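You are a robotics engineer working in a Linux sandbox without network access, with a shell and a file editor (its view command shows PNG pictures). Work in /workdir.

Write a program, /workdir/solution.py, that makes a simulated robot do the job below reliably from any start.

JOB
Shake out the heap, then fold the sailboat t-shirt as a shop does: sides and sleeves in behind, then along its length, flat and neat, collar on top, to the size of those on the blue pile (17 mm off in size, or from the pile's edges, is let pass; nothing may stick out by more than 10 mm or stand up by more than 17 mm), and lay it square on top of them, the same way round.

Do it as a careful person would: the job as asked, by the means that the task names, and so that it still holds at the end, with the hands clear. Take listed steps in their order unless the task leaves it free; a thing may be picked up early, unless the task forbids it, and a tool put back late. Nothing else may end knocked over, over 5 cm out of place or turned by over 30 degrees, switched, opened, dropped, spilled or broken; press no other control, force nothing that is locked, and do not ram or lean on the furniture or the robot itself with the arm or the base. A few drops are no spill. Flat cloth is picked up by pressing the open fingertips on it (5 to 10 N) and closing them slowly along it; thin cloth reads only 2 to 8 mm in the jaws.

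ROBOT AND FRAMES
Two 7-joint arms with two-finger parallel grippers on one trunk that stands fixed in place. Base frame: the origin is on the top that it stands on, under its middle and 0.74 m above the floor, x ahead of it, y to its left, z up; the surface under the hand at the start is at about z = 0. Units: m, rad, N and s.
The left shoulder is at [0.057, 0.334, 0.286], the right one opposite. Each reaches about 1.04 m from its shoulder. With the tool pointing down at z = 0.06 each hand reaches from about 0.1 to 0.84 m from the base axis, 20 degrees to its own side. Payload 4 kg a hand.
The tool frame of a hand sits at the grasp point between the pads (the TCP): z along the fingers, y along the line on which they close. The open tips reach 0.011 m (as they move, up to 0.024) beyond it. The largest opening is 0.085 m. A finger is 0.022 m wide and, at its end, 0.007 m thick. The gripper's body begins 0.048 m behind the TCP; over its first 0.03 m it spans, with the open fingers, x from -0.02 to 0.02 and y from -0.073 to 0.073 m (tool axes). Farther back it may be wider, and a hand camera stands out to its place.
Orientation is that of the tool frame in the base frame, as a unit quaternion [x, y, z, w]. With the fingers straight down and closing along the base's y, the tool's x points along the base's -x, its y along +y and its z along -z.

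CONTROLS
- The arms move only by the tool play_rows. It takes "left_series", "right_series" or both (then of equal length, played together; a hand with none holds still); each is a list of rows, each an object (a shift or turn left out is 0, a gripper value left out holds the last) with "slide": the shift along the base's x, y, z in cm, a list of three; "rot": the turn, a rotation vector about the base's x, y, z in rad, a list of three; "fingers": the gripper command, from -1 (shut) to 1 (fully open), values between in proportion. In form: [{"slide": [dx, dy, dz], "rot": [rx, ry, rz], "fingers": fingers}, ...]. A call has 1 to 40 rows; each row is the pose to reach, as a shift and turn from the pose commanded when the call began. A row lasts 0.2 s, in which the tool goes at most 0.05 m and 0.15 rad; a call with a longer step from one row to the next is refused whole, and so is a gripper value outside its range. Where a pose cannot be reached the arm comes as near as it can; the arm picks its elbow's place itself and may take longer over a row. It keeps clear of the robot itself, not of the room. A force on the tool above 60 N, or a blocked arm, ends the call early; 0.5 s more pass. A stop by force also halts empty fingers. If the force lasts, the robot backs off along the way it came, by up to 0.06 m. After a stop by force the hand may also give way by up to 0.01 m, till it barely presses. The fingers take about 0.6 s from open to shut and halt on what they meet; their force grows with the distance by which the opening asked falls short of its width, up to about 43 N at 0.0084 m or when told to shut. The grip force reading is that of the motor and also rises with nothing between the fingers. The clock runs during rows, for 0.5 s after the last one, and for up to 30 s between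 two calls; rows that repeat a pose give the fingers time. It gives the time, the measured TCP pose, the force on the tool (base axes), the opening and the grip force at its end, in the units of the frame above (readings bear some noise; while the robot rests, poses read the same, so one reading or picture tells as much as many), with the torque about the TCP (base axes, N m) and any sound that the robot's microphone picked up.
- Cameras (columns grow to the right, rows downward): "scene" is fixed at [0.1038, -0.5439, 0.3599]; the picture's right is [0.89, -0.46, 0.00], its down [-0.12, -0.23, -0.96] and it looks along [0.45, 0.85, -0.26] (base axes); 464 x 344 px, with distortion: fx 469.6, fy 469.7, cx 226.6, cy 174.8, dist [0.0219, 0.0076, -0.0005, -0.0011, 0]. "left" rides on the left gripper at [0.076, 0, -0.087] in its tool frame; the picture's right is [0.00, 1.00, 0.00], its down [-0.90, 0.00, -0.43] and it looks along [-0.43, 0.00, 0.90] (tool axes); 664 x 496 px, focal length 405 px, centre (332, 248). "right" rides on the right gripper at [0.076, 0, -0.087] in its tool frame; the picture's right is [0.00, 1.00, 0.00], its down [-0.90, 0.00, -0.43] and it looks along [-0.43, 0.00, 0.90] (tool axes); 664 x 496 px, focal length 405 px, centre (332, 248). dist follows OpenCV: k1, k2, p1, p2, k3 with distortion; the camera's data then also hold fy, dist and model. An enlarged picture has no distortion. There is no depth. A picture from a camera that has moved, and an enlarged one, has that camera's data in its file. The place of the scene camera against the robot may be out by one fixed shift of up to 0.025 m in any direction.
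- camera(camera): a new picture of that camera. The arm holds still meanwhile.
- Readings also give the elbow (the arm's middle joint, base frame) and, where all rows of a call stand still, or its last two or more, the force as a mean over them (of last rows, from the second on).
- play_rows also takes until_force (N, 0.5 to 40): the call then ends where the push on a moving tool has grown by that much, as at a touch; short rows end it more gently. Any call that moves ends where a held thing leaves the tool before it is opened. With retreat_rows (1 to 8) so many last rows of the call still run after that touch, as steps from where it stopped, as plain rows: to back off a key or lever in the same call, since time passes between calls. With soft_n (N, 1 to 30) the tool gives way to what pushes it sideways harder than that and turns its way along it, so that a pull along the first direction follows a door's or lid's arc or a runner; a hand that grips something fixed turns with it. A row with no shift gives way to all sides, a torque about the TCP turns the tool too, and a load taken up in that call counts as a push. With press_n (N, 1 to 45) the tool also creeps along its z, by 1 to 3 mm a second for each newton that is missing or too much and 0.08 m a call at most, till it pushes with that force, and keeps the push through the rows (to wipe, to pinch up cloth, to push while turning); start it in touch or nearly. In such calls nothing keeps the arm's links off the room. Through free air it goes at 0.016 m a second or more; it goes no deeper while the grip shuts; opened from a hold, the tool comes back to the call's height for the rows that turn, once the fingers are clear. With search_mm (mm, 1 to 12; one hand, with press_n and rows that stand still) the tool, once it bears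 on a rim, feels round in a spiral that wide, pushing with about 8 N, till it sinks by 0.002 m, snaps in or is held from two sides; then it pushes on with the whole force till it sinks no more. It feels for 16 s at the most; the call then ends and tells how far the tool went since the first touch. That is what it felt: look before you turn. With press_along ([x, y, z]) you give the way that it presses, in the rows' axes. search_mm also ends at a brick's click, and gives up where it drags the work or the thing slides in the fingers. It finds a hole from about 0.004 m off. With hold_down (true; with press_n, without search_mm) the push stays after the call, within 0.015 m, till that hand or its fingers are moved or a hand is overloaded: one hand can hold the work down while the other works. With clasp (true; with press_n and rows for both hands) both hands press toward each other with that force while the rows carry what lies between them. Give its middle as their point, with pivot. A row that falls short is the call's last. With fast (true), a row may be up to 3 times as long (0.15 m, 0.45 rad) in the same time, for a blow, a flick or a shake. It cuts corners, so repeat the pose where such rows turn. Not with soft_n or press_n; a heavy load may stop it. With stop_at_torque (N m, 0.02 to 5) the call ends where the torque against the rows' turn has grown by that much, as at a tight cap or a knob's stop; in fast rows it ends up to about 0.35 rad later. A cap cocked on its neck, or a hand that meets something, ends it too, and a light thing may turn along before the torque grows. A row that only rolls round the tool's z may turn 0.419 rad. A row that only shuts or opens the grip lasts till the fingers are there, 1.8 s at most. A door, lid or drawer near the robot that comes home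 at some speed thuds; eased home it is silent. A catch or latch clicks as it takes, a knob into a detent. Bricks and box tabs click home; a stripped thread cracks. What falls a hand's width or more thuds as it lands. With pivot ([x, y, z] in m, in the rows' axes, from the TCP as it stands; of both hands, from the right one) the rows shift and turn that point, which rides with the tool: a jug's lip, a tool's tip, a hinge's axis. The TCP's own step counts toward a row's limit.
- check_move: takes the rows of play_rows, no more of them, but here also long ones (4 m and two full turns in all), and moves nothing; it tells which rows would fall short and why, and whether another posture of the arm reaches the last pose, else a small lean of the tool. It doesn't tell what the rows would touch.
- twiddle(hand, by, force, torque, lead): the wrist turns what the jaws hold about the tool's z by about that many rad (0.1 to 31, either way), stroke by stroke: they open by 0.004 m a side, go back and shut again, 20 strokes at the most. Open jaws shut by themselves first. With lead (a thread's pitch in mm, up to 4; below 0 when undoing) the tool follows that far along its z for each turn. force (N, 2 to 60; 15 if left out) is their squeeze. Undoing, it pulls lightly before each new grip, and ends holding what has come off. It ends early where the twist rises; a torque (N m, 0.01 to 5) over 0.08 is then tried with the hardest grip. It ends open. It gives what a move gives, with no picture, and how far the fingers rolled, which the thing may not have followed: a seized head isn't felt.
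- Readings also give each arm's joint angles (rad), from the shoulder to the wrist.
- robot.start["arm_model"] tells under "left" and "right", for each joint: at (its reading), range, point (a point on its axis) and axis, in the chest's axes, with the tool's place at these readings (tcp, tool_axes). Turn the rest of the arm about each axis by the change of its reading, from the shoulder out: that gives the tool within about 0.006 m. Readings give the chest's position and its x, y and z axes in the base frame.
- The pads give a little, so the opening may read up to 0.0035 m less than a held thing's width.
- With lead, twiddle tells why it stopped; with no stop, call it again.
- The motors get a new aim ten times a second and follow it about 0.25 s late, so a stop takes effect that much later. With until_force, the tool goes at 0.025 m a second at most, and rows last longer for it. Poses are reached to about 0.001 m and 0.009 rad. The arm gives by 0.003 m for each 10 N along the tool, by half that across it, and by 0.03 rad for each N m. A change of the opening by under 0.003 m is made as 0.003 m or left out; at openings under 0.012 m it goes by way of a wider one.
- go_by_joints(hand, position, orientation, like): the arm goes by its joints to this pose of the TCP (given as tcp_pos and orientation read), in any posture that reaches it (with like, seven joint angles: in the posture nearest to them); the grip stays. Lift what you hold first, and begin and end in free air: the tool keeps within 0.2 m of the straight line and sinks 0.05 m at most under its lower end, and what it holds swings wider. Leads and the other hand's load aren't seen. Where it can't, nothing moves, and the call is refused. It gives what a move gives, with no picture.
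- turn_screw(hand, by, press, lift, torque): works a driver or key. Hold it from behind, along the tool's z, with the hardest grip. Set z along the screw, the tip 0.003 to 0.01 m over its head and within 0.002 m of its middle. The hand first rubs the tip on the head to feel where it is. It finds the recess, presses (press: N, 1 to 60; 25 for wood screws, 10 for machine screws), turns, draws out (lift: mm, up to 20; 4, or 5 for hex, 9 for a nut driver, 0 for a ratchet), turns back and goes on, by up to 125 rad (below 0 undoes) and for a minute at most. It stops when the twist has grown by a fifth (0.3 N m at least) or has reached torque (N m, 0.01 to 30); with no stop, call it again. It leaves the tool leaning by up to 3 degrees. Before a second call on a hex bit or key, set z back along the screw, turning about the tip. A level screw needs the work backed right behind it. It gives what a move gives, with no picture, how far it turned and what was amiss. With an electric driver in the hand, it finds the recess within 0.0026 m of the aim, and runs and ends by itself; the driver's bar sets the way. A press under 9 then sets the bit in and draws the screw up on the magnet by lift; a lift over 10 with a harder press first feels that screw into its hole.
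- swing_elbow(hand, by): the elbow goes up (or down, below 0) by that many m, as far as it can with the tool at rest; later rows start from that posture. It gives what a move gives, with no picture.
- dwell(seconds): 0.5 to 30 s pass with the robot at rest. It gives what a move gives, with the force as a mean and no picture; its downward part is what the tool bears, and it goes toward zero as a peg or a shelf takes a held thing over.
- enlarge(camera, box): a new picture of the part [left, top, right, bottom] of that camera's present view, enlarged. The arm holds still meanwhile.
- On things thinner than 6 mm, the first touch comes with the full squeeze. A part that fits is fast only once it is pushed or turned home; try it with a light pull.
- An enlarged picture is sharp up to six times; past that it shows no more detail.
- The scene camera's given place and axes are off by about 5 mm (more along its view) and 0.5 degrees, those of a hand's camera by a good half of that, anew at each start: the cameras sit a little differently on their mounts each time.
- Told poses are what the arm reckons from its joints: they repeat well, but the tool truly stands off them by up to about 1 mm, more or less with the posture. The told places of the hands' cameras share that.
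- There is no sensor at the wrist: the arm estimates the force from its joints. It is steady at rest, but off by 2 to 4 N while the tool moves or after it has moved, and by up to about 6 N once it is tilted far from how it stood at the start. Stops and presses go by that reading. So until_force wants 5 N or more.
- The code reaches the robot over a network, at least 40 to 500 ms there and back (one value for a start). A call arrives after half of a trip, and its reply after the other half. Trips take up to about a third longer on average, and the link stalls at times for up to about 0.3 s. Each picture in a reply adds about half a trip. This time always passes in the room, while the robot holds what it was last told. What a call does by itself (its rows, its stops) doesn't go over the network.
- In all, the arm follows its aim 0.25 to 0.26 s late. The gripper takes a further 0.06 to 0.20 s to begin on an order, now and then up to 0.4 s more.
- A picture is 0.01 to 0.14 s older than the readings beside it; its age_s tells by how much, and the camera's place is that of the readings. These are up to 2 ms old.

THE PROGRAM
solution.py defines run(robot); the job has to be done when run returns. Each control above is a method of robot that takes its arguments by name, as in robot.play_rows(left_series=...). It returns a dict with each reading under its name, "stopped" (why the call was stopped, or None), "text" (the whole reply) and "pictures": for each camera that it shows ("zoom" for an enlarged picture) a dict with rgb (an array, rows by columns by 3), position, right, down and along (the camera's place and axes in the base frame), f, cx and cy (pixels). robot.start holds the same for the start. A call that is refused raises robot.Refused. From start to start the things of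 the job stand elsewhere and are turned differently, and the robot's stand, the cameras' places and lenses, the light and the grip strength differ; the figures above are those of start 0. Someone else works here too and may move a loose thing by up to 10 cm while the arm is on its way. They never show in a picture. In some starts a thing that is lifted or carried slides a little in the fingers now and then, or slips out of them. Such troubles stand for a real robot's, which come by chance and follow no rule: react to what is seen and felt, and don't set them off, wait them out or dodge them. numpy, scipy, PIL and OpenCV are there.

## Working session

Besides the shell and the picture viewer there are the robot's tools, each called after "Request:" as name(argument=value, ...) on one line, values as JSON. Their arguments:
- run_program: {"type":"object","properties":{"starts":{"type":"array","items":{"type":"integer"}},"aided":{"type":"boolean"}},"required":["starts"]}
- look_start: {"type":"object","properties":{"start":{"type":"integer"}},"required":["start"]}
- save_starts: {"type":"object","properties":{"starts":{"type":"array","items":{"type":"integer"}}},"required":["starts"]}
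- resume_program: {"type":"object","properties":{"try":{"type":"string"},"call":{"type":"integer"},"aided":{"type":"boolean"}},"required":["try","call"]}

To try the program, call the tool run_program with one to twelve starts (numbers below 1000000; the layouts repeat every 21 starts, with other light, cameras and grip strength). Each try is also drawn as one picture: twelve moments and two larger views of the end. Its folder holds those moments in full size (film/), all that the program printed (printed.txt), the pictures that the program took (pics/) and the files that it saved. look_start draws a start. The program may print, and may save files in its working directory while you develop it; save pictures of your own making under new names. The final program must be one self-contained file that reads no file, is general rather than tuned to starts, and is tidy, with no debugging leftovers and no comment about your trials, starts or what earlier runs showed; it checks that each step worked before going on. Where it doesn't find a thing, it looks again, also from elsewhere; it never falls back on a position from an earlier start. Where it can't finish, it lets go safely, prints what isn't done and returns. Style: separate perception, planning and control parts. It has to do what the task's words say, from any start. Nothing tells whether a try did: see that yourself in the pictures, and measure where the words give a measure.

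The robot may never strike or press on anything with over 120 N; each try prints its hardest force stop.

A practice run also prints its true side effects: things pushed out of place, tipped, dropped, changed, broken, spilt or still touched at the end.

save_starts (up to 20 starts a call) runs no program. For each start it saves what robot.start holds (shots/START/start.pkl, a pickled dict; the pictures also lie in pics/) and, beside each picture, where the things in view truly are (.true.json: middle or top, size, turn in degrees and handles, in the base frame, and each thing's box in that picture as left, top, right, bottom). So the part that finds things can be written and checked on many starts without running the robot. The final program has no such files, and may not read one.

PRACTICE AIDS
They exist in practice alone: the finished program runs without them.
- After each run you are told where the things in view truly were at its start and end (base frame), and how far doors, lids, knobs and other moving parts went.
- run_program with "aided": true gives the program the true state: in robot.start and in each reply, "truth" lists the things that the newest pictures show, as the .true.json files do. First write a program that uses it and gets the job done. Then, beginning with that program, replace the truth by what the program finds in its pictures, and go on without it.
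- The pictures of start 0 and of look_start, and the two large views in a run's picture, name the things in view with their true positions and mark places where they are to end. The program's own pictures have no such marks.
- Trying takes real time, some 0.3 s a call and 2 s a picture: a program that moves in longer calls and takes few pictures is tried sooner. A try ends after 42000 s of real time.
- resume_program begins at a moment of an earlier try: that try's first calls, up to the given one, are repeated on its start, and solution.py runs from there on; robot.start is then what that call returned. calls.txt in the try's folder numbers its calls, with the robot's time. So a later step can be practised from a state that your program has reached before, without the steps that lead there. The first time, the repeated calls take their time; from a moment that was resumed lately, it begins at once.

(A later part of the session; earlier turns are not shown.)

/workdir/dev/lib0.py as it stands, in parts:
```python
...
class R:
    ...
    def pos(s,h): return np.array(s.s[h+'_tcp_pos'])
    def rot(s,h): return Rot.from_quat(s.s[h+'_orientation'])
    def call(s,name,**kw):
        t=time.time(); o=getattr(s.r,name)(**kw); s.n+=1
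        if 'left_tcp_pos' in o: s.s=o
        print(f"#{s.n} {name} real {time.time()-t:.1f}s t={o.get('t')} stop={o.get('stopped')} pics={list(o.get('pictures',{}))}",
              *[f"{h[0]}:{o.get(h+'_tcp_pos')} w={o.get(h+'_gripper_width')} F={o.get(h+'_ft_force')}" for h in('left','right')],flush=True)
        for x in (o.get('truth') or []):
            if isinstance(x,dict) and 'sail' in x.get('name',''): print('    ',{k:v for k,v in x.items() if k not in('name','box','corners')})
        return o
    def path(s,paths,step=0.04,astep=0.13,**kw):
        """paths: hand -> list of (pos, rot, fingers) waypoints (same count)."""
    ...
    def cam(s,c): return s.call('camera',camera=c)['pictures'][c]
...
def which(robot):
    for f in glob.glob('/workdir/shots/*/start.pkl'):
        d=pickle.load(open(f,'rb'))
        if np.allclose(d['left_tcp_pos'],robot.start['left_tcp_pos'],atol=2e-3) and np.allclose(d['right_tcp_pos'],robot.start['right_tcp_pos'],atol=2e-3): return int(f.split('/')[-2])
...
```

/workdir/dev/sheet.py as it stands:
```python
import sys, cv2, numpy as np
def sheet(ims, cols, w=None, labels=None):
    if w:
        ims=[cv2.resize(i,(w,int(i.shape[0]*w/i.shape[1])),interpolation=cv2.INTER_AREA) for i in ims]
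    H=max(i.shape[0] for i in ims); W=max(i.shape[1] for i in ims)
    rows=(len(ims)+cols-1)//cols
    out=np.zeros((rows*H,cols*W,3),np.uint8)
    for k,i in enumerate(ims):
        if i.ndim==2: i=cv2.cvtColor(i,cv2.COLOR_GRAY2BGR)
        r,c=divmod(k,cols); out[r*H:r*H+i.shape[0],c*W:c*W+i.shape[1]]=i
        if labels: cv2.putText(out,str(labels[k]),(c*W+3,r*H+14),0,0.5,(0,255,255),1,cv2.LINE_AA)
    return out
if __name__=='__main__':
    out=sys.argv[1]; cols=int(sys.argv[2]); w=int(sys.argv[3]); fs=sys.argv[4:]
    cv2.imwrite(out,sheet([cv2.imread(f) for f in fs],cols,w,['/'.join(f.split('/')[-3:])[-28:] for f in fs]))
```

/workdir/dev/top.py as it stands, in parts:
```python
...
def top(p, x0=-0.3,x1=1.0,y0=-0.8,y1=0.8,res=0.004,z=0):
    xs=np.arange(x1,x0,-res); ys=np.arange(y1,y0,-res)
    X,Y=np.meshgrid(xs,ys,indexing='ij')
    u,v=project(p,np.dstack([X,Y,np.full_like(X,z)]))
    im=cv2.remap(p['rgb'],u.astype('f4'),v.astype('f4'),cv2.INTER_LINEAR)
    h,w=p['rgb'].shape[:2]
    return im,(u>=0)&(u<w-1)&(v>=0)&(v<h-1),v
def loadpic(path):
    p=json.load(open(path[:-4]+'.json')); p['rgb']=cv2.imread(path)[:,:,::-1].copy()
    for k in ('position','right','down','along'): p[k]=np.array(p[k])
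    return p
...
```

View /workdir/runs/005_start12/film.png

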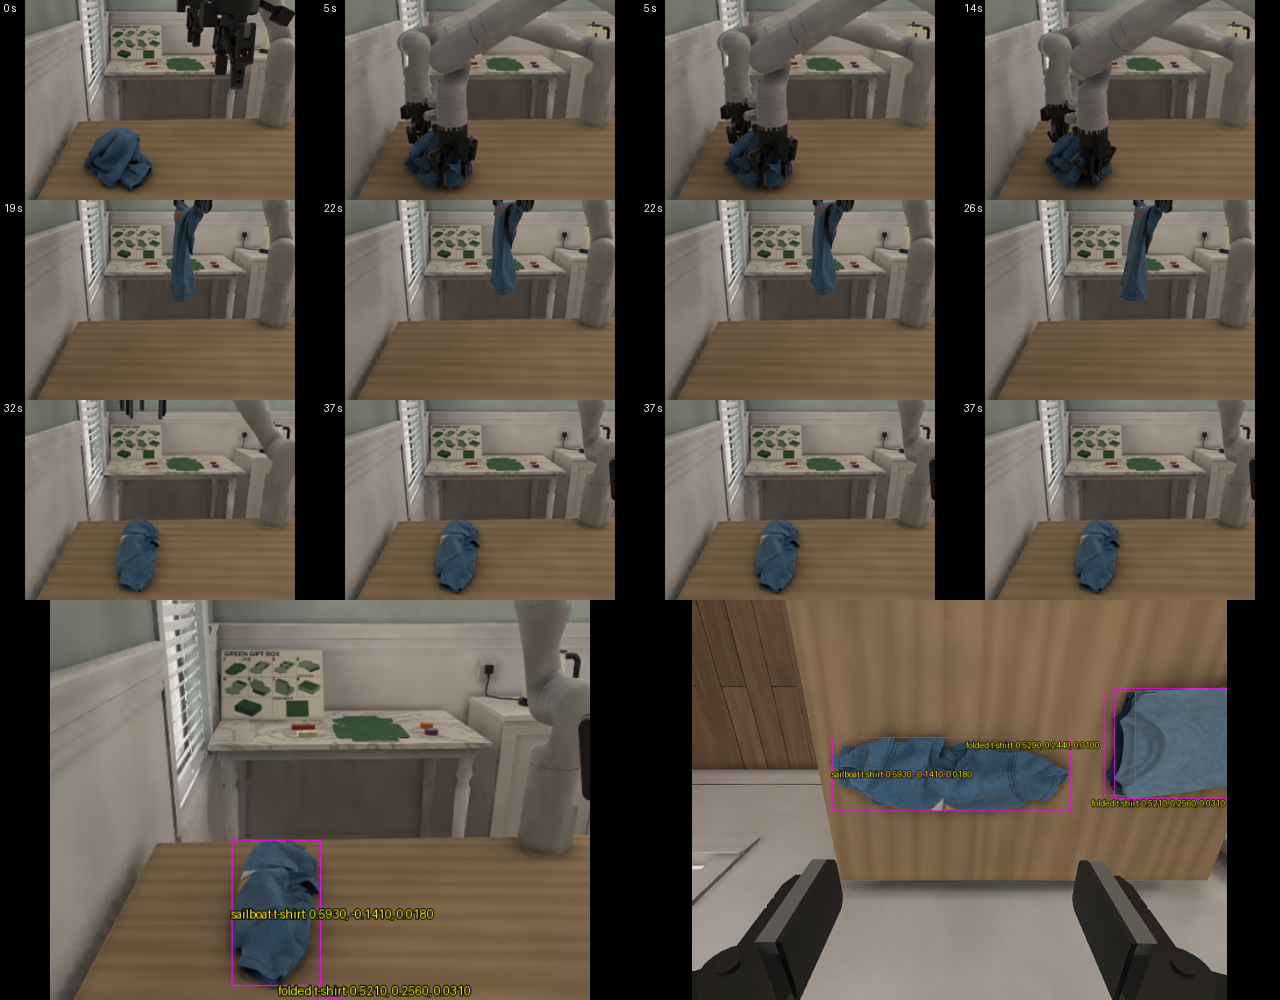

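```bash
cd /workdir; ls runs/005_start15/pics runs/005_start18/pics | grep png | tr '\n' ' '; python3 dev/sheet.py view/a.png 3 640 runs/005_start8/pics/{005_left,006_right,011_scene,012_left}.png runs/005_start15/pics/011_scene.png runs/005_start12/pics/019_right.png; grep -B0 -A3 "^#8" runs/005_start8/printed.txt | cut -c1-400; grep -v "^     {\|^#" runs/005_start8/printed.txt | cut -c1-300 | head -50
```

```text
000_left.png 000_right.png 000_scene.png 006_left.png 007_right.png 009_scene.png 011_scene.png 012_left.png 014_scene.png 019_right.png 020_scene.png 000_left.png 000_right.png 000_scene.png 006_left.png 007_right.png 009_scene.png 011_scene.png 012_left.png 014_scene.png 019_right.png 020_scene.png #8 play_rows real 49.1s t=15.2 stop=stopped in row 6 (right hand): the force on the tool changed by as much as was asked; the commanded pose now lies on the row's line, as far along as the tool got pics=[] l:[0.4493, 0.0884, 0.4659] w=0.0055 F=[2.1, -2.7, -0.3] r:[0.4486, -0.3274, 0.4662] w=0.0064 F=[1.6, 4.1, -0.8]
     {'centre': [0.452, -0.136, 0.379], 'top_z': 0.467, 'own_corners': [[0.462, -0.265, 0.193], [0.459, 0.014, 0.227], [0.45, 0.099, 0.45], [0.446, -0.314, 0.438]], 'lies_open': 0.15, 'neck': [0.444, -0.126, 0.346]}
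t: 15.2
left_tcp_pos: [0.4493, 0.0884, 0.4659]
start 8 07:56:06
t: 9.5
left_tcp_pos: [0.6194, 0.0548, 0.0262]
left_orientation: [0.782, -0.623, 0.004, 0.002]
left_ft_force: [-0.3, -0.2, 6.8]
left_mean force: [-0.07, -0.53, 6.91]
left_wrist_torque: [0.12, 0.31, 0.03]
left_gripper_width: 0.0055
left_gripper_force: 16.2
left_joint angles: [0.415, 1.021, -0.082, 1.127, 0.077, 0.988, 0.846]
left_elbow: [0.3901, 0.1901, 0.5059]
right_tcp_pos: [0.6662, -0.1389, 0.029]
right_orientation: [0.292, 0.956, 0.005, 0.001]
right_ft_force: [1.6, 2.0, 7.4]
right_mean force: [1.99, 1.26, 7.3]
right_wrist_torque: [-0.03, -0.05, -0.18]
right_gripper_width: 0.0064
right_gripper_force: 12.8
right_joint angles: [0.028, 1.148, -0.689, 1.049, 0.682, 1.143, 1.874]
right_elbow: [0.442, -0.3262, 0.4619]
left joints allow a turn about the tool's z of: [2.618, -4.538]
right joints allow a turn about the tool's z of: [5.76, -1.396]
chest position: [0.0, 0.0001, 0.2856]
chest axes: [[1.0, 0.0, 0.0003], [0.0, 1.0, 0.0], [-0.0003, 0.0, 1.0]]
t: 15.2
left_tcp_pos: [0.4493, 0.0884, 0.4659]
left_orientation: [-0.706, 0.708, 0.003, 0.0]
left_ft_force: [2.1, -2.7, -0.3]
left_wrist_torque: [0.01, 0.29, 0.2]
left_gripper_width: 0.0055
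left_gripper_force: 16.1
left_joint angles: [0.457, 0.405, -0.188, 0.841, 0.079, 1.906, 0.969]
left_elbow: [0.21, 0.2621, 0.673]
right_tcp_pos: [0.4486, -0.3274, 0.4662]
right_orientation: [0.708, 0.706, -0.003, -0.006]
right_ft_force: [1.6, 4.1, -0.8]
right_wrist_torque: [-0.25, 0.04, -0.18]
right_gripper_width: 0.0064
right_gripper_force: 12.1
right_joint angles: [-0.45, 0.269, -0.672, 1.091, 0.168, 1.847, 1.408]
right_elbow: [0.1539, -0.3831, 0.6931]
left joints allow a turn about the tool's z of: [2.269, -4.363]
right joints allow a turn about the tool's z of: [4.538, -2.094]
chest position: [0.0001, 0.0001, 0.2856]
chest axes: [[1.0, 0.0, 0.0], [0.0, 1.0, 0.0], [0.0, 0.0, 1.0]]
stopped in row 6 (right hand): the force on the tool changed by as much as was asked; the commanded pose now lies on the row's line, as far along as the tool got
08:04:12
```

View /workdir/view/a.png

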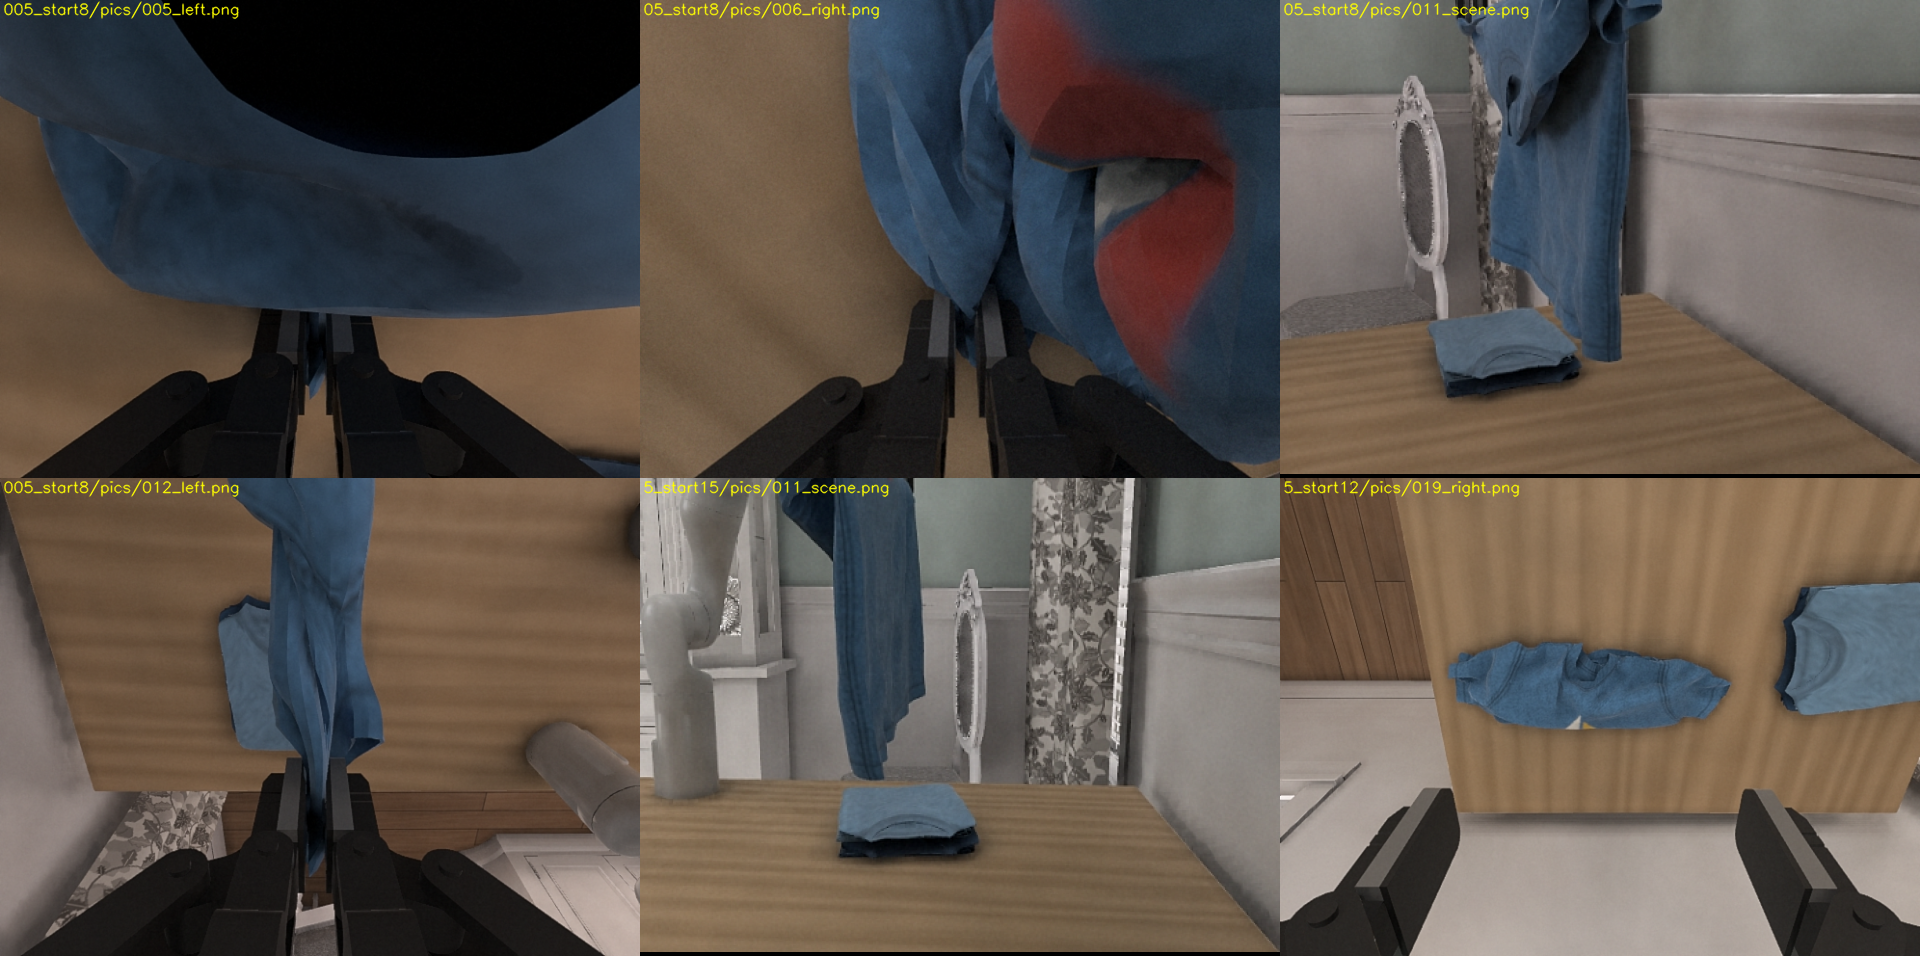

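```bash
cd /workdir; cat > dev/t2.py <<'EOF'
from top import *
import glob
def hit(p,u,v,z):
    d=p['along']+p['right']*(u-p['cx'])/p['f']+p['down']*(v-p['cy'])/p['f']
    return p['position']+d*(z-p['position'][2])/d[2]
d=pickle.load(open('shots/0/start.pkl','rb'))['pictures']
print('floor/wall',hit(d['right'],50,173,-0.74),'table corner',hit(d['right'],152,323,0), hit(d['left'],527,357,0))
for f in sorted(glob.glob('shots/*/start.pkl'),key=lambda f:int(f.split('/')[1])):
    d=pickle.load(open(f,'rb'))
    print(f.split('/')[1],np.round(d['left_joint angles'],1),np.round(d['right_joint angles'],1),np.round(d['left_elbow'],2),np.round(d['right_elbow'],2))
EOF
python3 dev/t2.py
```

```text
floor/wall [ 0.65575576 -0.97315643 -0.74      ] table corner [ 0.63777047 -0.38212345  0.        ] [0.63952618 0.43464668 0.        ]
0 [-0.6  0.5 -1.4  1.8  0.6  1.3  2.2] [-0.2  0.3 -0.8  1.6  0.2  1.3  2.5] [0.23 0.46 0.65] [ 0.19 -0.36  0.69]
1 [-0.1  0.3 -0.7  1.5  0.2  1.4  2.5] [-0.2  0.3 -0.8  1.4  0.2  1.5  2.5] [0.2  0.35 0.68] [ 0.17 -0.36  0.69]
2 [ 0.3  0.1 -0.4  1.5  0.   1.5  2.5] [-0.1  0.3 -0.7  1.6  0.2  1.3  2.5] [0.11 0.32 0.7 ] [ 0.2  -0.35  0.68]
3 [ 0.   0.4 -0.7  1.6  0.2  1.3  2.4] [-0.2  0.3 -0.9  1.5  0.2  1.4  2.5] [0.22 0.34 0.68] [ 0.18 -0.36  0.69]
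4 [-0.1  0.2 -0.5  1.6  0.1  1.4  2.7] [-0.4  0.6 -1.2  1.4  0.5  1.5  2.4] [0.12 0.34 0.7 ] [ 0.26 -0.44  0.64]
5 [ 0.5  0.7 -0.3  0.9  0.2  1.5  2.4] [-2.3 -0.6 -1.2  1.9 -0.6  1.5 -1.9] [0.32 0.2  0.6 ] [ 0.23 -0.14  0.62]
6 [-0.5  0.6 -1.2  1.4  0.5  1.5  2.5] [-0.1  0.3 -0.8  1.6  0.3  1.3  2.5] [0.24 0.45 0.65] [ 0.2  -0.36  0.68]
7 [-0.   0.2 -0.5  1.5  0.1  1.4  2.7] [-0.4  0.5 -1.   1.5  0.5  1.3  2.5] [0.15 0.34 0.7 ] [ 0.25 -0.43  0.65]
8 [-0.   0.2 -0.5  1.5  0.1  1.4  2.7] [-0.4  0.6 -1.1  1.5  0.5  1.4  2.4] [0.14 0.34 0.7 ] [ 0.26 -0.42  0.64]
9 [ 0.   0.2 -0.4  1.6  0.1  1.4  2.8] [ 0.   0.4 -0.6  1.6  0.2  1.2  2.5] [0.12 0.33 0.7 ] [ 0.21 -0.34  0.68]
10 [ 0.8  0.7  0.   0.9 -0.   1.6  2.3] [-0.2  0.   0.2  1.7 -0.   1.4 -2.7] [0.24 0.15 0.62] [ 0.07 -0.34  0.71]
11 [-0.   0.2 -0.5  1.5  0.1  1.4  2.7] [-0.2  0.3 -0.8  1.6  0.2  1.3  2.5] [0.15 0.34 0.7 ] [ 0.19 -0.36  0.69]
12 [-0.   0.2 -0.5  1.5  0.1  1.4  2.6] [-0.5  0.4 -1.3  1.5  0.4  1.5  2.4] [0.15 0.34 0.7 ] [ 0.18 -0.42  0.68]
13 [-0.2  0.5 -0.9  1.4  0.4  1.4  2.5] [-0.2  0.3 -0.8  1.6  0.2  1.3  2.5] [0.27 0.38 0.65] [ 0.19 -0.36  0.69]
14 [ 0.1  0.3 -0.5  1.4  0.2  1.4  2.5] [-0.5  0.3 -1.1  1.6  0.3  1.4  2.5] [0.19 0.32 0.69] [ 0.17 -0.39  0.69]
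15 [-0.   0.3 -0.7  1.6  0.2  1.3  2.5] [-0.5  0.4 -1.3  1.5  0.3  1.5  2.4] [0.2  0.34 0.68] [ 0.18 -0.41  0.68]
16 [ 0.7  0.6 -0.   0.8  0.   1.7  2.4] [ 1.8 -0.6  1.1  2.   0.6  1.5  2.3] [0.23 0.18 0.64] [ 0.11 -0.57  0.63]
17 [ 0.8  0.6  0.   0.9 -0.   1.7  2.4] [-1.6 -0.4 -1.   2.  -0.4  1.3 -2.4] [0.23 0.17 0.64] [ 0.06 -0.15  0.67]
18 [-0.5  0.3 -1.2  1.5  0.3  1.5  2.5] [-0.3  0.3 -1.   1.4  0.3  1.5  2.5] [0.17 0.41 0.69] [ 0.18 -0.38  0.69]
19 [ 0.   0.1  0.6  1.5 -0.1  1.5 -2.6] [ 0.9  0.4  0.   1.2 -0.   1.6  2.3] [0.11 0.34 0.7 ] [ 0.18 -0.2   0.67]
20 [ 0.7  0.6  0.   0.9 -0.   1.7  2.4] [-2.3 -0.6 -1.2  2.  -0.6  1.5 -1.9] [0.23 0.19 0.65] [ 0.23 -0.14  0.62]
21 [-0.3  0.4 -0.7  1.5  0.3  1.3  2.7] [ 0.   0.3 -0.6  1.5  0.2  1.4  2.5] [0.23 0.38 0.67] [ 0.2  -0.34  0.68]
22 [-0.1  0.3 -0.7  1.6  0.2  1.3  2.5] [ 0.   0.3 -0.6  1.4  0.2  1.5  2.5] [0.2  0.34 0.68] [ 0.18 -0.33  0.69]
23 [-0.2  0.4 -0.9  1.4  0.3  1.5  2.4] [-0.5  0.5 -1.   1.5  0.4  1.4  2.6] [0.2  0.37 0.68] [ 0.22 -0.42  0.66]
26 [ 0.6  0.7 -0.4  0.9  0.2  1.6  2.2] [-1.4 -0.4 -0.7  1.9 -0.2  1.5 -2.4] [0.27 0.18 0.61] [ 0.02 -0.17  0.67]
31 [ 0.8  0.7  0.   0.7 -0.   1.8  2.3] [-1.4 -0.4 -0.7  2.  -0.2  1.4 -2.4] [0.24 0.15 0.62] [ 0.02 -0.18  0.68]
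38 [ 0.5  0.7 -0.3  0.9  0.2  1.6  2.4] [ 0.4  0.3  1.   1.6 -0.2  1.4 -2.6] [0.31 0.2  0.6 ] [ 0.17 -0.29  0.69]
40 [ 0.3  0.2  0.7  1.8 -0.1  1.2 -2.7] [ 0.9  0.5  0.1  1.4 -0.   1.2  2.3] [0.14 0.32 0.7 ] [ 0.18 -0.17  0.65]
47 [ 0.7  0.8  0.   0.7 -0.   1.6  2.5] [ 0.8  0.2  1.3  1.6 -0.2  1.5 -2.6] [0.3  0.15 0.58] [ 0.12 -0.28  0.7 ]
59 [ 0.6  0.8 -0.2  0.8  0.1  1.6  2.5] [-0.8 -0.1 -0.2  1.9 -0.   1.3 -2.6] [0.31 0.18 0.59] [ 0.03 -0.31  0.7 ]
```

```bash
cd /workdir; mkdir -p src; cat > src/a_base.py <<'EOF'
import cv2
import numpy as np
from scipy import ndimage, optimize
from scipy.spatial.transform import Rotation

HANDS = ("left", "right")
OTHER = {"left": "right", "right": "left"}
UP = np.array([0.0, 0.0, 1.0])


class Failure(Exception):
    """A step did not work; the text says what."""


def unit(v):
    v = np.asarray(v, float)
    return v / max(np.linalg.norm(v), 1e-9)


def along(angle):
    return np.array([np.cos(angle), np.sin(angle)])


def bearing(v):
    return float(np.arctan2(v[1], v[0]))


def left_of(v):
    return np.array([-v[1], v[0]])


def wrap(angle):
    return (angle + np.pi) % (2 * np.pi) - np.pi


# ----------------------------------------------------------------------------
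# The robot's geometry
#
# A hand's pose is [x, y, z, heading, lean x, lean y]: the place of the shut
# fingertips, the direction in which the hand camera stands out, and the tilt
# (rad) that moves the wrist that way from straight above the tips.
# ----------------------------------------------------------------------------

SHOULDER = {"left": np.array([0.06, 0.33, 0.286]), "right": np.array([0.06, -0.33, 0.286])}
UPPER_ARM, FOREARM, WRIST_TO_TCP, TCP_TO_TIP = 0.4208, 0.3143, 0.3095, 0.024
FULL_OPENING = 0.085
CAMERA_PLACE = np.array([0.076, 0.0, -0.087])
CAMERA_AXES = np.array([[0.0, 1.0, 0.0], [-0.903, 0.0, -0.43], [-0.43, 0.0, 0.903]])
# Balls that cover a hand: x, y, z in the tool frame, and radius.
HAND_BALLS = np.array([
    [0, 0, 0.005, 0.022], [0, 0.035, -0.05, 0.028], [0, -0.035, -0.05, 0.028],
    [0, 0, -0.10, 0.045], [0.078, 0, -0.095, 0.035], [0, 0, -0.16, 0.05],
    [0, 0, -0.235, 0.048], [0, 0, -WRIST_TO_TCP, 0.055]])


def pose(xy, z, heading, lean=(0.0, 0.0)):
    return np.array([xy[0], xy[1], z, heading, lean[0], lean[1]], float)


def tool_frames(poses):
    """TCP positions and orientation matrices of an array of poses."""
    poses = np.atleast_2d(poses)
    c, s, zero = np.cos(poses[:, 3]), np.sin(poses[:, 3]), np.zeros(len(poses))
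    upright = np.stack([c, s, zero, s, -c, zero, zero, zero, zero - 1], 1).reshape(-1, 3, 3)
    axes = Rotation.from_rotvec(np.stack([-poses[:, 5], poses[:, 4], zero], 1)).as_matrix() @ upright
    return poses[:, :3] - TCP_TO_TIP * axes[:, :, 2], axes


def pose_of(tcp, axes, near_heading):
    """The pose of a tool frame, with the heading unwound to lie near the one given."""
    back = -axes[:, 2]
    lean = unit(back[:2]) * np.arccos(np.clip(back[2], -1, 1))
    x_axis = Rotation.from_rotvec([lean[1], -lean[0], 0]).apply(axes[:, 0])
    heading = near_heading + wrap(bearing(x_axis) - near_heading)
    return np.r_[tcp + TCP_TO_TIP * axes[:, 2], heading, lean]


class Postures:
    """An arm's elbow-up postures at an array of poses."""

    def __init__(self, hand, poses):
        poses = np.atleast_2d(poses)
        self.hand, shoulder = hand, SHOULDER[hand]
        self.tcp, self.axes = tool_frames(poses)
        self.wrist = self.tcp - WRIST_TO_TCP * self.axes[:, :, 2]
        reach = self.wrist - shoulder
        span = np.linalg.norm(reach, axis=1)
        self.azimuth = np.arctan2(reach[:, 1], reach[:, 0])
        out = np.stack([np.cos(self.azimuth), np.sin(self.azimuth), 0 * span], 1)
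        spread = np.arccos(np.clip((UPPER_ARM ** 2 + span ** 2 - FOREARM ** 2) / (2 * UPPER_ARM * span), -1, 1))
        self.pitch = np.arccos(reach[:, 2] / span) - spread
        self.bend = np.arccos(np.clip((span ** 2 - UPPER_ARM ** 2 - FOREARM ** 2) / (2 * UPPER_ARM * FOREARM), -1, 1))
        self.elbow = shoulder + UPPER_ARM * (np.sin(self.pitch)[:, None] * out + np.cos(self.pitch)[:, None] * UP)
        slope = (self.pitch + self.bend)[:, None]
        across = np.cross(UP, out)
        forearm = np.stack([np.cos(slope) * out - np.sin(slope) * UP, across,
                            np.sin(slope) * out + np.cos(slope) * UP], 1)
        local = forearm @ self.axes
        self.twist = np.arctan2(local[:, 1, 2], local[:, 0, 2])
        self.flex = np.arccos(np.clip(local[:, 2, 2], -1, 1))
        plain_roll = poses[:, 3] - self.azimuth
        self.roll = plain_roll + wrap(np.arctan2(local[:, 2, 1], local[:, 2, 0]) - plain_roll)
        # Room left to the nearest limit, in metres; a radian counts as 0.2 m.
        self.slack = np.min([span - 0.25, 0.724 - span, 0.2 * (2.0 - self.flex), 0.2 * (self.flex - 0.2),
                             0.2 * (2.85 - np.abs(self.roll)), 0.2 * (2.4 - np.abs(self.azimuth)),
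                             0.2 * (2.0 - np.abs(self.twist))], axis=0)

    def joints(self):
        """Joint angles of the first posture."""
        side = -1 if self.hand == "left" else 1
        return [float(a[0]) for a in (side * self.azimuth, self.pitch, 0 * self.pitch, self.bend,
                                      -side * self.twist, self.flex, side * self.roll)]

    def balls(self):
        """Centres (pose, ball, xyz) and radii of balls that cover the hand, then the arm."""
        hand = self.tcp[:, None] + np.einsum("nij,kj->nki", self.axes, HAND_BALLS[:, :3])
        shoulder = SHOULDER[self.hand]
        arm = [self.wrist + t * (self.elbow - self.wrist) for t in (0.25, 0.5, 0.75, 1.0)]
        arm += [shoulder + t * (self.elbow - shoulder) for t in (0.75, 0.5, 0.25)]
        return np.concatenate([hand, np.stack(arm, 1)], 1), np.r_[HAND_BALLS[:, 3], [0.055] * len(arm)]
EOF
cat > dev/t3.py <<'EOF'
import sys; sys.path.insert(0,'src')
from a_base import *
import pickle
d=pickle.load(open('shots/0/start.pkl','rb'))
def fk(h,q):
    m=d['arm_model'][h]; p=np.array(m['tcp']); A=np.array(m['tool_axes']).T
    for i in range(6,-1,-1):
        R=Rotation.from_rotvec(np.array(m['axis'][i])*(q[i]-m['at'][i])); c=np.array(m['point'][i]); p=c+R.apply(p-c); A=R.as_matrix()@A
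    return p+[0,0,0.2856],A
rng=np.random.default_rng(0)
for h in HANDS:
    for k in range(4):
        P=pose([0.4+0.1*rng.normal(),0.1*rng.normal()],0.2,rng.normal(),rng.normal(size=2)*0.4)
        ps=Postures(h,P); q=ps.joints(); p,A=fk(h,q)
        print(h,np.round(q,2),np.round(p-ps.tcp[0],3),round(Rotation.from_matrix(A.T@ps.axes[0]).magnitude(),3),ps.slack, np.abs(pose_of(ps.tcp[0],ps.axes[0],P[3])-P).max())
EOF
python3 dev/t3.py
```

```text
left [ 0.85  0.65  0.    1.23  0.11  1.45 -1.51] [-0.001 -0.001 -0.   ] 0.0 [0.11004751] 9.159339953157541e-16
left [ 0.9   0.5   0.    1.67  0.56  1.27 -2.1 ] [-0.001 -0.001 -0.001] 0.0 [0.14678353] 1.1102230246251565e-16
left [1.1  0.66 0.   1.33 0.3  1.57 1.17] [-0.001 -0.001 -0.001] 0.0 [0.08573224] 4.440892098500626e-16
left [ 0.66  0.36  0.    1.82 -0.56  0.91 -0.01] [-0.001 -0.001 -0.   ] 0.0 [0.14161337] 5.551115123125783e-17
right [ 1.    1.14  0.    0.28  0.09  2.1  -1.64] [-0.001  0.001 -0.   ] 0.0 [-0.01988183] 2.7755575615628914e-17
right [ 0.78  0.32  0.    1.77  0.23  0.99 -1.82] [-0.001  0.001 -0.001] 0.0 [0.15723202] 3.0531133177191805e-16
right [ 0.83  0.44  0.    1.6  -0.1   1.31 -0.95] [-0.001  0.001 -0.   ] 0.0 [0.13765291] 2.7755575615628914e-16
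right [ 0.76  0.96  0.    0.83  0.22  1.99 -0.87] [-0.001  0.001 -0.   ] 0.0 [0.00101305] 1.1102230246251565e-16
```

```bash
cd /workdir; cat > solution.py <<'EOF'
import sys; sys.path[:0]=['/workdir/dev','/workdir/src']
from a_base import *
import lib0, time, pickle
def run(robot):
    sys.stdout=open('log.txt','w',buffering=1)
    r=lib0.R(robot); S=lib0.which(robot); print('start',S, time.strftime('%X'))
    order=sorted(HANDS,key=lambda h: r.pos(h)[1]*(1 if h=='left' else -1))
    P={h:pose([0.32,0.17 if h=='left' else -0.17],0.45,0,[-0.7,0]) for h in HANDS}
    for h in order:
        ps=Postures(h,P[h])
        try: o=r.call('go_by_joints',hand=h,position=ps.tcp[0].tolist(),orientation=Rotation.from_matrix(ps.axes[0]).as_quat().tolist(),like=ps.joints()); print(np.round(ps.joints(),2),o[h+'_joint angles'])
        except robot.Refused as e: print('REFUSED',e)
    pics=[r.cam(h) for h in HANDS]
    wp={}
    for h in HANDS:
        Q=P[h].copy(); Q[4]=0.0; Q[0]=0.33; t,A=tool_frames(Q); wp[h]=[(t[0],Rotation.from_matrix(A[0]),None)]
    o=r.path(wp,fast=True,astep=0.25); print(o['text'])
    pics+=[r.cam(h) for h in HANDS]
    if S==0:
        def chk(a,b):
            args={}
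            for h,p in zip(HANDS,(a,b)):
                t,A=tool_frames(p); args[h+'_series']=[{'slide':((t[0]-r.pos(h))*100).tolist(),'rot':(Rotation.from_matrix(A[0])*r.rot(h).inv()).as_rotvec().tolist(),'fingers':-0.2}]
            o=robot.check_move(**args); print('CHECK',a,b,o['text'], [k for k in o])
        for d in (0.16,0.14,0.12,0.10,0.08):
            chk(pose([0.4,d/2],0.15,np.pi/2),pose([0.4,-d/2],0.15,-np.pi/2))
        for d in (0.2,0.16,0.14,0.12,0.10):
            chk(pose([0.4,d/2],0.15,0),pose([0.4,-d/2],0.15,0))
        for d in (0.2,0.16,0.14,0.12):
            chk(pose([0.35+d/2,0],0.15,0),pose([0.35-d/2,0],0.15,-np.pi/2))
    print(time.strftime('%X'))
EOF
```

```text
(no output)
```

Request:
run_program(starts=[0,1,2,5,6,8,10,14,16,17,19,20])

```text
start 0: the program ran to its end; ended at 29 s after 21 calls; force stops 0; side effects: none; picture: runs/006_start0/film.png
truly, at the start (base frame, m): sailboat t-shirt middle [0.446, -0.018, 0.032], its own corners (two of the hem, then the upper outer ends) [[0.524, -0.003, 0.001], [0.453, -0.02, 0.001], [0.385, 0.074, 0.001], [0.51, -0.087, 0.001]], the middle of its top edge [0.36, -0.006, 0.005], 21% lying open; folded t-shirt middle [0.266, 0.206, 0.031], turned -165.0 degrees; folded t-shirt middle [0.278, 0.196, 0.01], turned -168.0 degrees
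truly, at the end (base frame, m): sailboat t-shirt middle [0.446, -0.018, 0.032], its own corners (two of the hem, then the upper outer ends) [[0.524, -0.003, 0.001], [0.453, -0.02, 0.001], [0.385, 0.074, 0.001], [0.51, -0.087, 0.001]], the middle of its top edge [0.36, -0.006, 0.005], 21% lying open; folded t-shirt middle [0.266, 0.206, 0.031], turned -165.0 degrees

start 1: the program ran to its end; ended at 25 s after 7 calls; force stops 0; side effects: none; picture: runs/006_start1/film.png
truly, at the start (base frame, m): sailboat t-shirt middle [0.372, -0.062, 0.032], its own corners (two of the hem, then the upper outer ends) [[0.451, -0.067, 0.001], [0.378, -0.066, 0.001], [0.335, 0.042, 0.001], [0.417, -0.145, 0.001]], the middle of its top edge [0.292, -0.029, 0.005], 21% lying open; folded t-shirt middle [0.321, 0.262, 0.031], turned -176.0 degrees; folded t-shirt middle [0.328, 0.25, 0.01], turned -179.0 degrees
truly, at the end (base frame, m): sailboat t-shirt middle [0.372, -0.062, 0.032], its own corners (two of the hem, then the upper outer ends) [[0.451, -0.067, 0.001], [0.378, -0.066, 0.001], [0.335, 0.042, 0.001], [0.417, -0.145, 0.001]], the middle of its top edge [0.292, -0.029, 0.005], 21% lying open

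start 2: the program ran to its end; ended at 26 s after 7 calls; force stops 0; side effects: none; picture: runs/006_start2/film.png
truly, at the start (base frame, m): sailboat t-shirt middle [0.579, -0.032, 0.032], its own corners (two of the hem, then the upper outer ends) [[0.658, -0.039, 0.001], [0.585, -0.036, 0.001], [0.544, 0.073, 0.001], [0.622, -0.116, 0.001]], the middle of its top edge [0.499, 0.003, 0.005], 21% lying open; folded t-shirt middle [0.35, 0.158, 0.031], turned 153.0 degrees; folded t-shirt middle [0.354, 0.149, 0.01], turned 151.0 degrees
truly, at the end (base frame, m): sailboat t-shirt middle [0.579, -0.032, 0.032], its own corners (two of the hem, then the upper outer ends) [[0.658, -0.039, 0.001], [0.585, -0.036, 0.001], [0.544, 0.073, 0.001], [0.622, -0.116, 0.001]], the middle of its top edge [0.499, 0.003, 0.005], 21% lying open; folded t-shirt middle [0.35, 0.158, 0.031], turned 153.0 degrees

start 5: the program ran to its end; ended at 26 s after 7 calls; force stops 0; side effects: none; picture: runs/006_start5/film.png
truly, at the start (base frame, m): sailboat t-shirt middle [0.294, -0.326, 0.032], its own corners (two of the hem, then the upper outer ends) [[0.344, -0.388, 0.001], [0.295, -0.334, 0.001], [0.346, -0.228, 0.001], [0.264, -0.415, 0.001]], the middle of its top edge [0.264, -0.245, 0.005], 21% lying open; folded t-shirt middle [0.256, -0.073, 0.031], turned 130.0 degrees; folded t-shirt middle [0.247, -0.078, 0.01], turned 128.0 degrees
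truly, at the end (base frame, m): sailboat t-shirt middle [0.294, -0.326, 0.032], its own corners (two of the hem, then the upper outer ends) [[0.344, -0.388, 0.001], [0.295, -0.334, 0.001], [0.346, -0.228, 0.001], [0.264, -0.415, 0.001]], the middle of its top edge [0.264, -0.245, 0.005], 21% lying open

start 6: the program ran to its end; ended at 26 s after 7 calls; force stops 0; side effects: none; picture: runs/006_start6/film.png
truly, at the start (base frame, m): sailboat t-shirt middle [0.361, -0.025, 0.032], its own corners (two of the hem, then the upper outer ends) [[0.441, -0.026, 0.001], [0.368, -0.029, 0.001], [0.319, 0.077, 0.001], [0.411, -0.106, 0.001]], the middle of its top edge [0.279, 0.003, 0.005], 20% lying open; folded t-shirt middle [0.257, 0.268, 0.031], turned 177.0 degrees
truly, at the end (base frame, m): sailboat t-shirt middle [0.361, -0.025, 0.032], its own corners (two of the hem, then the upper outer ends) [[0.441, -0.026, 0.001], [0.368, -0.029, 0.001], [0.319, 0.077, 0.001], [0.411, -0.106, 0.001]], the middle of its top edge [0.279, 0.003, 0.005], 20% lying open

start 8: the program ran to its end; ended at 26 s after 7 calls; force stops 0; side effects: none; picture: runs/006_start8/film.png
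truly, at the start (base frame, m): sailboat t-shirt middle [0.635, -0.042, 0.032], its own corners (two of the hem, then the upper outer ends) [[0.71, -0.067, 0.001], [0.64, -0.047, 0.001], [0.626, 0.069, 0.001], [0.657, -0.133, 0.001]], the middle of its top edge [0.566, 0.011, 0.005], 21% lying open; folded t-shirt middle [0.487, 0.206, 0.031], turned -179.0 degrees; folded t-shirt middle [0.491, 0.196, 0.01], turned 178.0 degrees
truly, at the end (base frame, m): sailboat t-shirt middle [0.635, -0.042, 0.032], its own corners (two of the hem, then the upper outer ends) [[0.71, -0.067, 0.001], [0.64, -0.047, 0.001], [0.626, 0.069, 0.001], [0.657, -0.133, 0.001]], the middle of its top edge [0.566, 0.011, 0.005], 21% lying open

start 10: the program ran to its end; ended at 20 s after 7 calls; force stops 0; side effects: none; picture: runs/006_start10/film.png
truly, at the start (base frame, m): sailboat t-shirt middle [0.381, -0.313, 0.032], its own corners (two of the hem, then the upper outer ends) [[0.445, -0.36, 0.001], [0.384, -0.32, 0.001], [0.406, -0.205, 0.001], [0.375, -0.407, 0.001]], the middle of its top edge [0.331, -0.242, 0.005], 20% lying open; folded t-shirt middle [0.535, -0.015, 0.031], turned 131.0 degrees; folded t-shirt middle [0.528, -0.021, 0.01], turned 128.0 degrees
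truly, at the end (base frame, m): sailboat t-shirt middle [0.381, -0.313, 0.032], its own corners (two of the hem, then the upper outer ends) [[0.445, -0.36, 0.001], [0.384, -0.32, 0.001], [0.406, -0.205, 0.001], [0.375, -0.407, 0.001]], the middle of its top edge [0.331, -0.242, 0.005], 20% lying open

start 14: the program ran to its end; ended at 29 s after 7 calls; force stops 0; side effects: none; picture: runs/006_start14/film.png
truly, at the start (base frame, m): sailboat t-shirt middle [0.5, -0.03, 0.032], its own corners (two of the hem, then the upper outer ends) [[0.577, -0.01, 0.001], [0.507, -0.032, 0.001], [0.432, 0.057, 0.001], [0.569, -0.094, 0.001]], the middle of its top edge [0.413, -0.024, 0.005], 20% lying open; folded t-shirt middle [0.246, 0.138, 0.031], turned -152.0 degrees; folded t-shirt middle [0.25, 0.132, 0.01], turned -155.0 degrees
truly, at the end (base frame, m): sailboat t-shirt middle [0.5, -0.03, 0.032], its own corners (two of the hem, then the upper outer ends) [[0.577, -0.01, 0.001], [0.507, -0.032, 0.001], [0.432, 0.057, 0.001], [0.569, -0.094, 0.001]], the middle of its top edge [0.413, -0.024, 0.005], 20% lying open

start 16: the program ran to its end; ended at 24 s after 7 calls; force stops 0; side effects: none; picture: runs/006_start16/film.png
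truly, at the start (base frame, m): sailboat t-shirt middle [0.382, -0.281, 0.032], its own corners (two of the hem, then the upper outer ends) [[0.454, -0.314, 0.001], [0.386, -0.287, 0.001], [0.385, -0.171, 0.001], [0.394, -0.375, 0.001]], the middle of its top edge [0.319, -0.221, 0.005], 21% lying open; folded t-shirt middle [0.496, 0.022, 0.031], turned 144.0 degrees; folded t-shirt middle [0.496, 0.006, 0.01], turned 142.0 degrees
truly, at the end (base frame, m): sailboat t-shirt middle [0.382, -0.281, 0.032], its own corners (two of the hem, then the upper outer ends) [[0.454, -0.314, 0.001], [0.386, -0.287, 0.001], [0.385, -0.171, 0.001], [0.394, -0.375, 0.001]], the middle of its top edge [0.319, -0.221, 0.005], 21% lying open

start 17: the program ran to its end; ended at 25 s after 7 calls; force stops 0; side effects: none; picture: runs/006_start17/film.png
truly, at the start (base frame, m): sailboat t-shirt middle [0.275, -0.418, 0.032], its own corners (two of the hem, then the upper outer ends) [[0.276, -0.497, 0.001], [0.271, -0.424, 0.001], [0.375, -0.372, 0.001], [0.196, -0.47, 0.001]], the middle of its top edge [0.301, -0.335, 0.005], 21% lying open; folded t-shirt middle [0.571, -0.204, 0.031], turned 97.0 degrees; folded t-shirt middle [0.56, -0.213, 0.01], turned 94.0 degrees
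truly, at the end (base frame, m): sailboat t-shirt middle [0.275, -0.418, 0.032], its own corners (two of the hem, then the upper outer ends) [[0.276, -0.497, 0.001], [0.271, -0.424, 0.001], [0.375, -0.372, 0.001], [0.196, -0.47, 0.001]], the middle of its top edge [0.301, -0.335, 0.005], 21% lying open

start 19: the program ran to its end; ended at 19 s after 7 calls; force stops 0; side effects: none; picture: runs/006_start19/film.png
truly, at the start (base frame, m): sailboat t-shirt middle [0.478, 0.224, 0.032], its own corners (two of the hem, then the upper outer ends) [[0.535, 0.278, 0.001], [0.485, 0.226, 0.001], [0.376, 0.268, 0.001], [0.569, 0.2, 0.001]], the middle of its top edge [0.399, 0.188, 0.005], 21% lying open; folded t-shirt middle [0.21, 0.199, 0.031], turned -144.0 degrees; folded t-shirt middle [0.214, 0.19, 0.01], turned -147.0 degrees
truly, at the end (base frame, m): sailboat t-shirt middle [0.478, 0.224, 0.032], its own corners (two of the hem, then the upper outer ends) [[0.535, 0.278, 0.001], [0.485, 0.226, 0.001], [0.376, 0.268, 0.001], [0.569, 0.2, 0.001]], the middle of its top edge [0.399, 0.188, 0.005], 21% lying open

start 20: the program ran to its end; ended at 23 s after 7 calls; force stops 0; side effects: none; picture: runs/006_start20/film.png
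truly, at the start (base frame, m): sailboat t-shirt middle [0.343, -0.383, 0.032], its own corners (two of the hem, then the upper outer ends) [[0.406, -0.43, 0.001], [0.345, -0.39, 0.001], [0.368, -0.275, 0.001], [0.336, -0.477, 0.001]], the middle of its top edge [0.293, -0.312, 0.005], 20% lying open; folded t-shirt middle [0.368, -0.031, 0.031], turned 144.0 degrees; folded t-shirt middle [0.368, -0.047, 0.01], turned 141.0 degrees
truly, at the end (base frame, m): sailboat t-shirt middle [0.343, -0.383, 0.032], its own corners (two of the hem, then the upper outer ends) [[0.406, -0.43, 0.001], [0.345, -0.39, 0.001], [0.368, -0.275, 0.001], [0.336, -0.477, 0.001]], the middle of its top edge [0.293, -0.312, 0.005], 20% lying open
```

```bash
cd /workdir; for s in 0 1 2 5 6 8 10 14 16 17 19 20; do head -1 runs/006_start$s/log.txt | tr '\n' ' '; tail -1 runs/006_start$s/log.txt; done; grep -h "REFUSED" runs/006_*/log.txt;  grep '^#\|^\[' runs/006_start5/log.txt | cut -c1-200; grep -A2 CHECK runs/006_start0/log.txt | cut -c1-330; ls runs/006_start0/pics | grep png | tr '\n' ' '
```

```text
start 0 08:15:51 08:17:27
start 1 08:15:01 08:16:24
start 2 08:15:48 08:17:10
start 5 08:15:00 08:16:27
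start 6 08:14:57 08:16:26
start 8 08:14:59 08:16:25
start 10 08:15:51 08:16:57
start 14 08:15:50 08:17:20
start 16 08:15:00 08:16:21
start 17 08:15:00 08:16:21
start 19 08:15:52 08:16:54
start 20 08:15:48 08:17:03
#1 go_by_joints real 35.4s t=11.5 stop=None pics=[] l:[0.3044, 0.1697, 0.4688] w=0.0852 F=[-0.4, -1.6, -0.4] r:[0.3241, -0.4355, 0.2814] w=0.0852 F=[0.1, -0.2, -0.2]
[ 1.3  -0.36 -0.    1.85  0.67  1.46 -1.31] [1.215, -0.356, -0.042, 1.845, 0.653, 1.435, -1.267]
#2 go_by_joints real 33.5s t=21.6 stop=None pics=[] l:[0.3044, 0.1694, 0.4686] w=0.0852 F=[-0.5, -1.3, -0.2] r:[0.3047, -0.17, 0.4681] w=0.0852 F=[-0.3, -1.3, -1.3]
[ 1.3  -0.36 -0.    1.85  0.67  1.46 -1.31] [1.21, -0.354, -0.04, 1.845, 0.649, 1.433, -1.271]
#3 camera real 2.9s t=None stop=None pics=['left'] l:None w=None F=None r:None w=None F=None
#4 camera real 3.5s t=None stop=None pics=['right'] l:None w=None F=None r:None w=None F=None
#5 play_rows real 6.2s t=24.8 stop=None pics=[] l:[0.3301, 0.1707, 0.4739] w=0.0852 F=[-2.8, 1.1, -1.4] r:[0.3296, -0.1704, 0.4746] w=0.0852 F=[0.9, -0.8, -0.7]
#6 camera real 2.9s t=None stop=None pics=['left'] l:None w=None F=None r:None w=None F=None
#7 camera real 3.3s t=None stop=None pics=['right'] l:None w=None F=None r:None w=None F=None
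CHECK [0.4        0.08       0.15       1.57079633 0.         0.        ] [ 0.4        -0.08        0.15       -1.57079633  0.          0.        ] every row is in reach ['stopped', 'text', 'every row is in reach', 'pictures']
CHECK [0.4        0.07       0.15       1.57079633 0.         0.        ] [ 0.4        -0.07        0.15       -1.57079633  0.          0.        ] every row is in reach ['stopped', 'text', 'every row is in reach', 'pictures']
CHECK [0.4        0.06       0.15       1.57079633 0.         0.        ] [ 0.4        -0.06        0.15       -1.57079633  0.          0.        ] every row is in reach ['stopped', 'text', 'every row is in reach', 'pictures']
CHECK [0.4        0.05       0.15       1.57079633 0.         0.        ] [ 0.4        -0.05        0.15       -1.57079633  0.          0.        ] every row is in reach ['stopped', 'text', 'every row is in reach', 'pictures']
CHECK [0.4        0.04       0.15       1.57079633 0.         0.        ] [ 0.4        -0.04        0.15       -1.57079633  0.          0.        ] left hand would fall short: row 1 (row 1: the arm would meet the other arm; short by 0.011 m and 0.052 rad; another posture of the arm reaches the last pose) ['stopped', 'text', 'lef
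CHECK [0.4  0.1  0.15 0.   0.   0.  ] [ 0.4  -0.1   0.15  0.    0.    0.  ] every row is in reach ['stopped', 'text', 'every row is in reach', 'pictures']
CHECK [0.4  0.08 0.15 0.   0.   0.  ] [ 0.4  -0.08  0.15  0.    0.    0.  ] every row is in reach ['stopped', 'text', 'every row is in reach', 'pictures']
CHECK [0.4  0.07 0.15 0.   0.   0.  ] [ 0.4  -0.07  0.15  0.    0.    0.  ] every row is in reach ['stopped', 'text', 'every row is in reach', 'pictures']
CHECK [0.4  0.06 0.15 0.   0.   0.  ] [ 0.4  -0.06  0.15  0.    0.    0.  ] every row is in reach ['stopped', 'text', 'every row is in reach', 'pictures']
CHECK [0.4  0.05 0.15 0.   0.   0.  ] [ 0.4  -0.05  0.15  0.    0.    0.  ] every row is in reach ['stopped', 'text', 'every row is in reach', 'pictures']
CHECK [0.45 0.   0.15 0.   0.   0.  ] [ 0.25        0.          0.15       -1.57079633  0.          0.        ] every row is in reach ['stopped', 'text', 'every row is in reach', 'pictures']
CHECK [0.43 0.   0.15 0.   0.   0.  ] [ 0.27        0.          0.15       -1.57079633  0.          0.        ] every row is in reach ['stopped', 'text', 'every row is in reach', 'pictures']
CHECK [0.42 0.   0.15 0.   0.   0.  ] [ 0.28        0.          0.15       -1.57079633  0.          0.        ] every row is in reach ['stopped', 'text', 'every row is in reach', 'pictures']
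CHECK [0.41 0.   0.15 0.   0.   0.  ] [ 0.29        0.          0.15       -1.57079633  0.          0.        ] every row is in reach ['stopped', 'text', 'every row is in reach', 'pictures']
08:17:27
000_left.png 000_right.png 000_scene.png 005_left.png 006_right.png 008_left.png 009_right.png 
```

```bash
cd /workdir; cat > dev/t4.py <<'EOF'
from top import *
from sheet import sheet
import glob
ims=[];L=[0,1,2,5,6,8,10,14,16,17,19,20]
for s in L:
    fs=sorted(glob.glob(f'runs/006_start{s}/pics/*.png'))[3:]
    out=None
    for f in fs:
        im,ok,v=top(loadpic(f),x0=-0.25,x1=1.0,res=0.0034)
        if out is None: out=np.zeros_like(im)
        ok&=v<320
        out[ok]=im[ok]
    out=out[:,:,::-1].copy()
    for y in (0.33,-0.33): cv2.circle(out,(int((0.8-y)/0.0034),int((1-0.06)/0.0034)),73,(0,0,255),1)
    ims.append(out)
cv2.imwrite('view/top.png',sheet(ims,4,None,L))
EOF
python3 dev/t4.py
```

```text
(no output)
```

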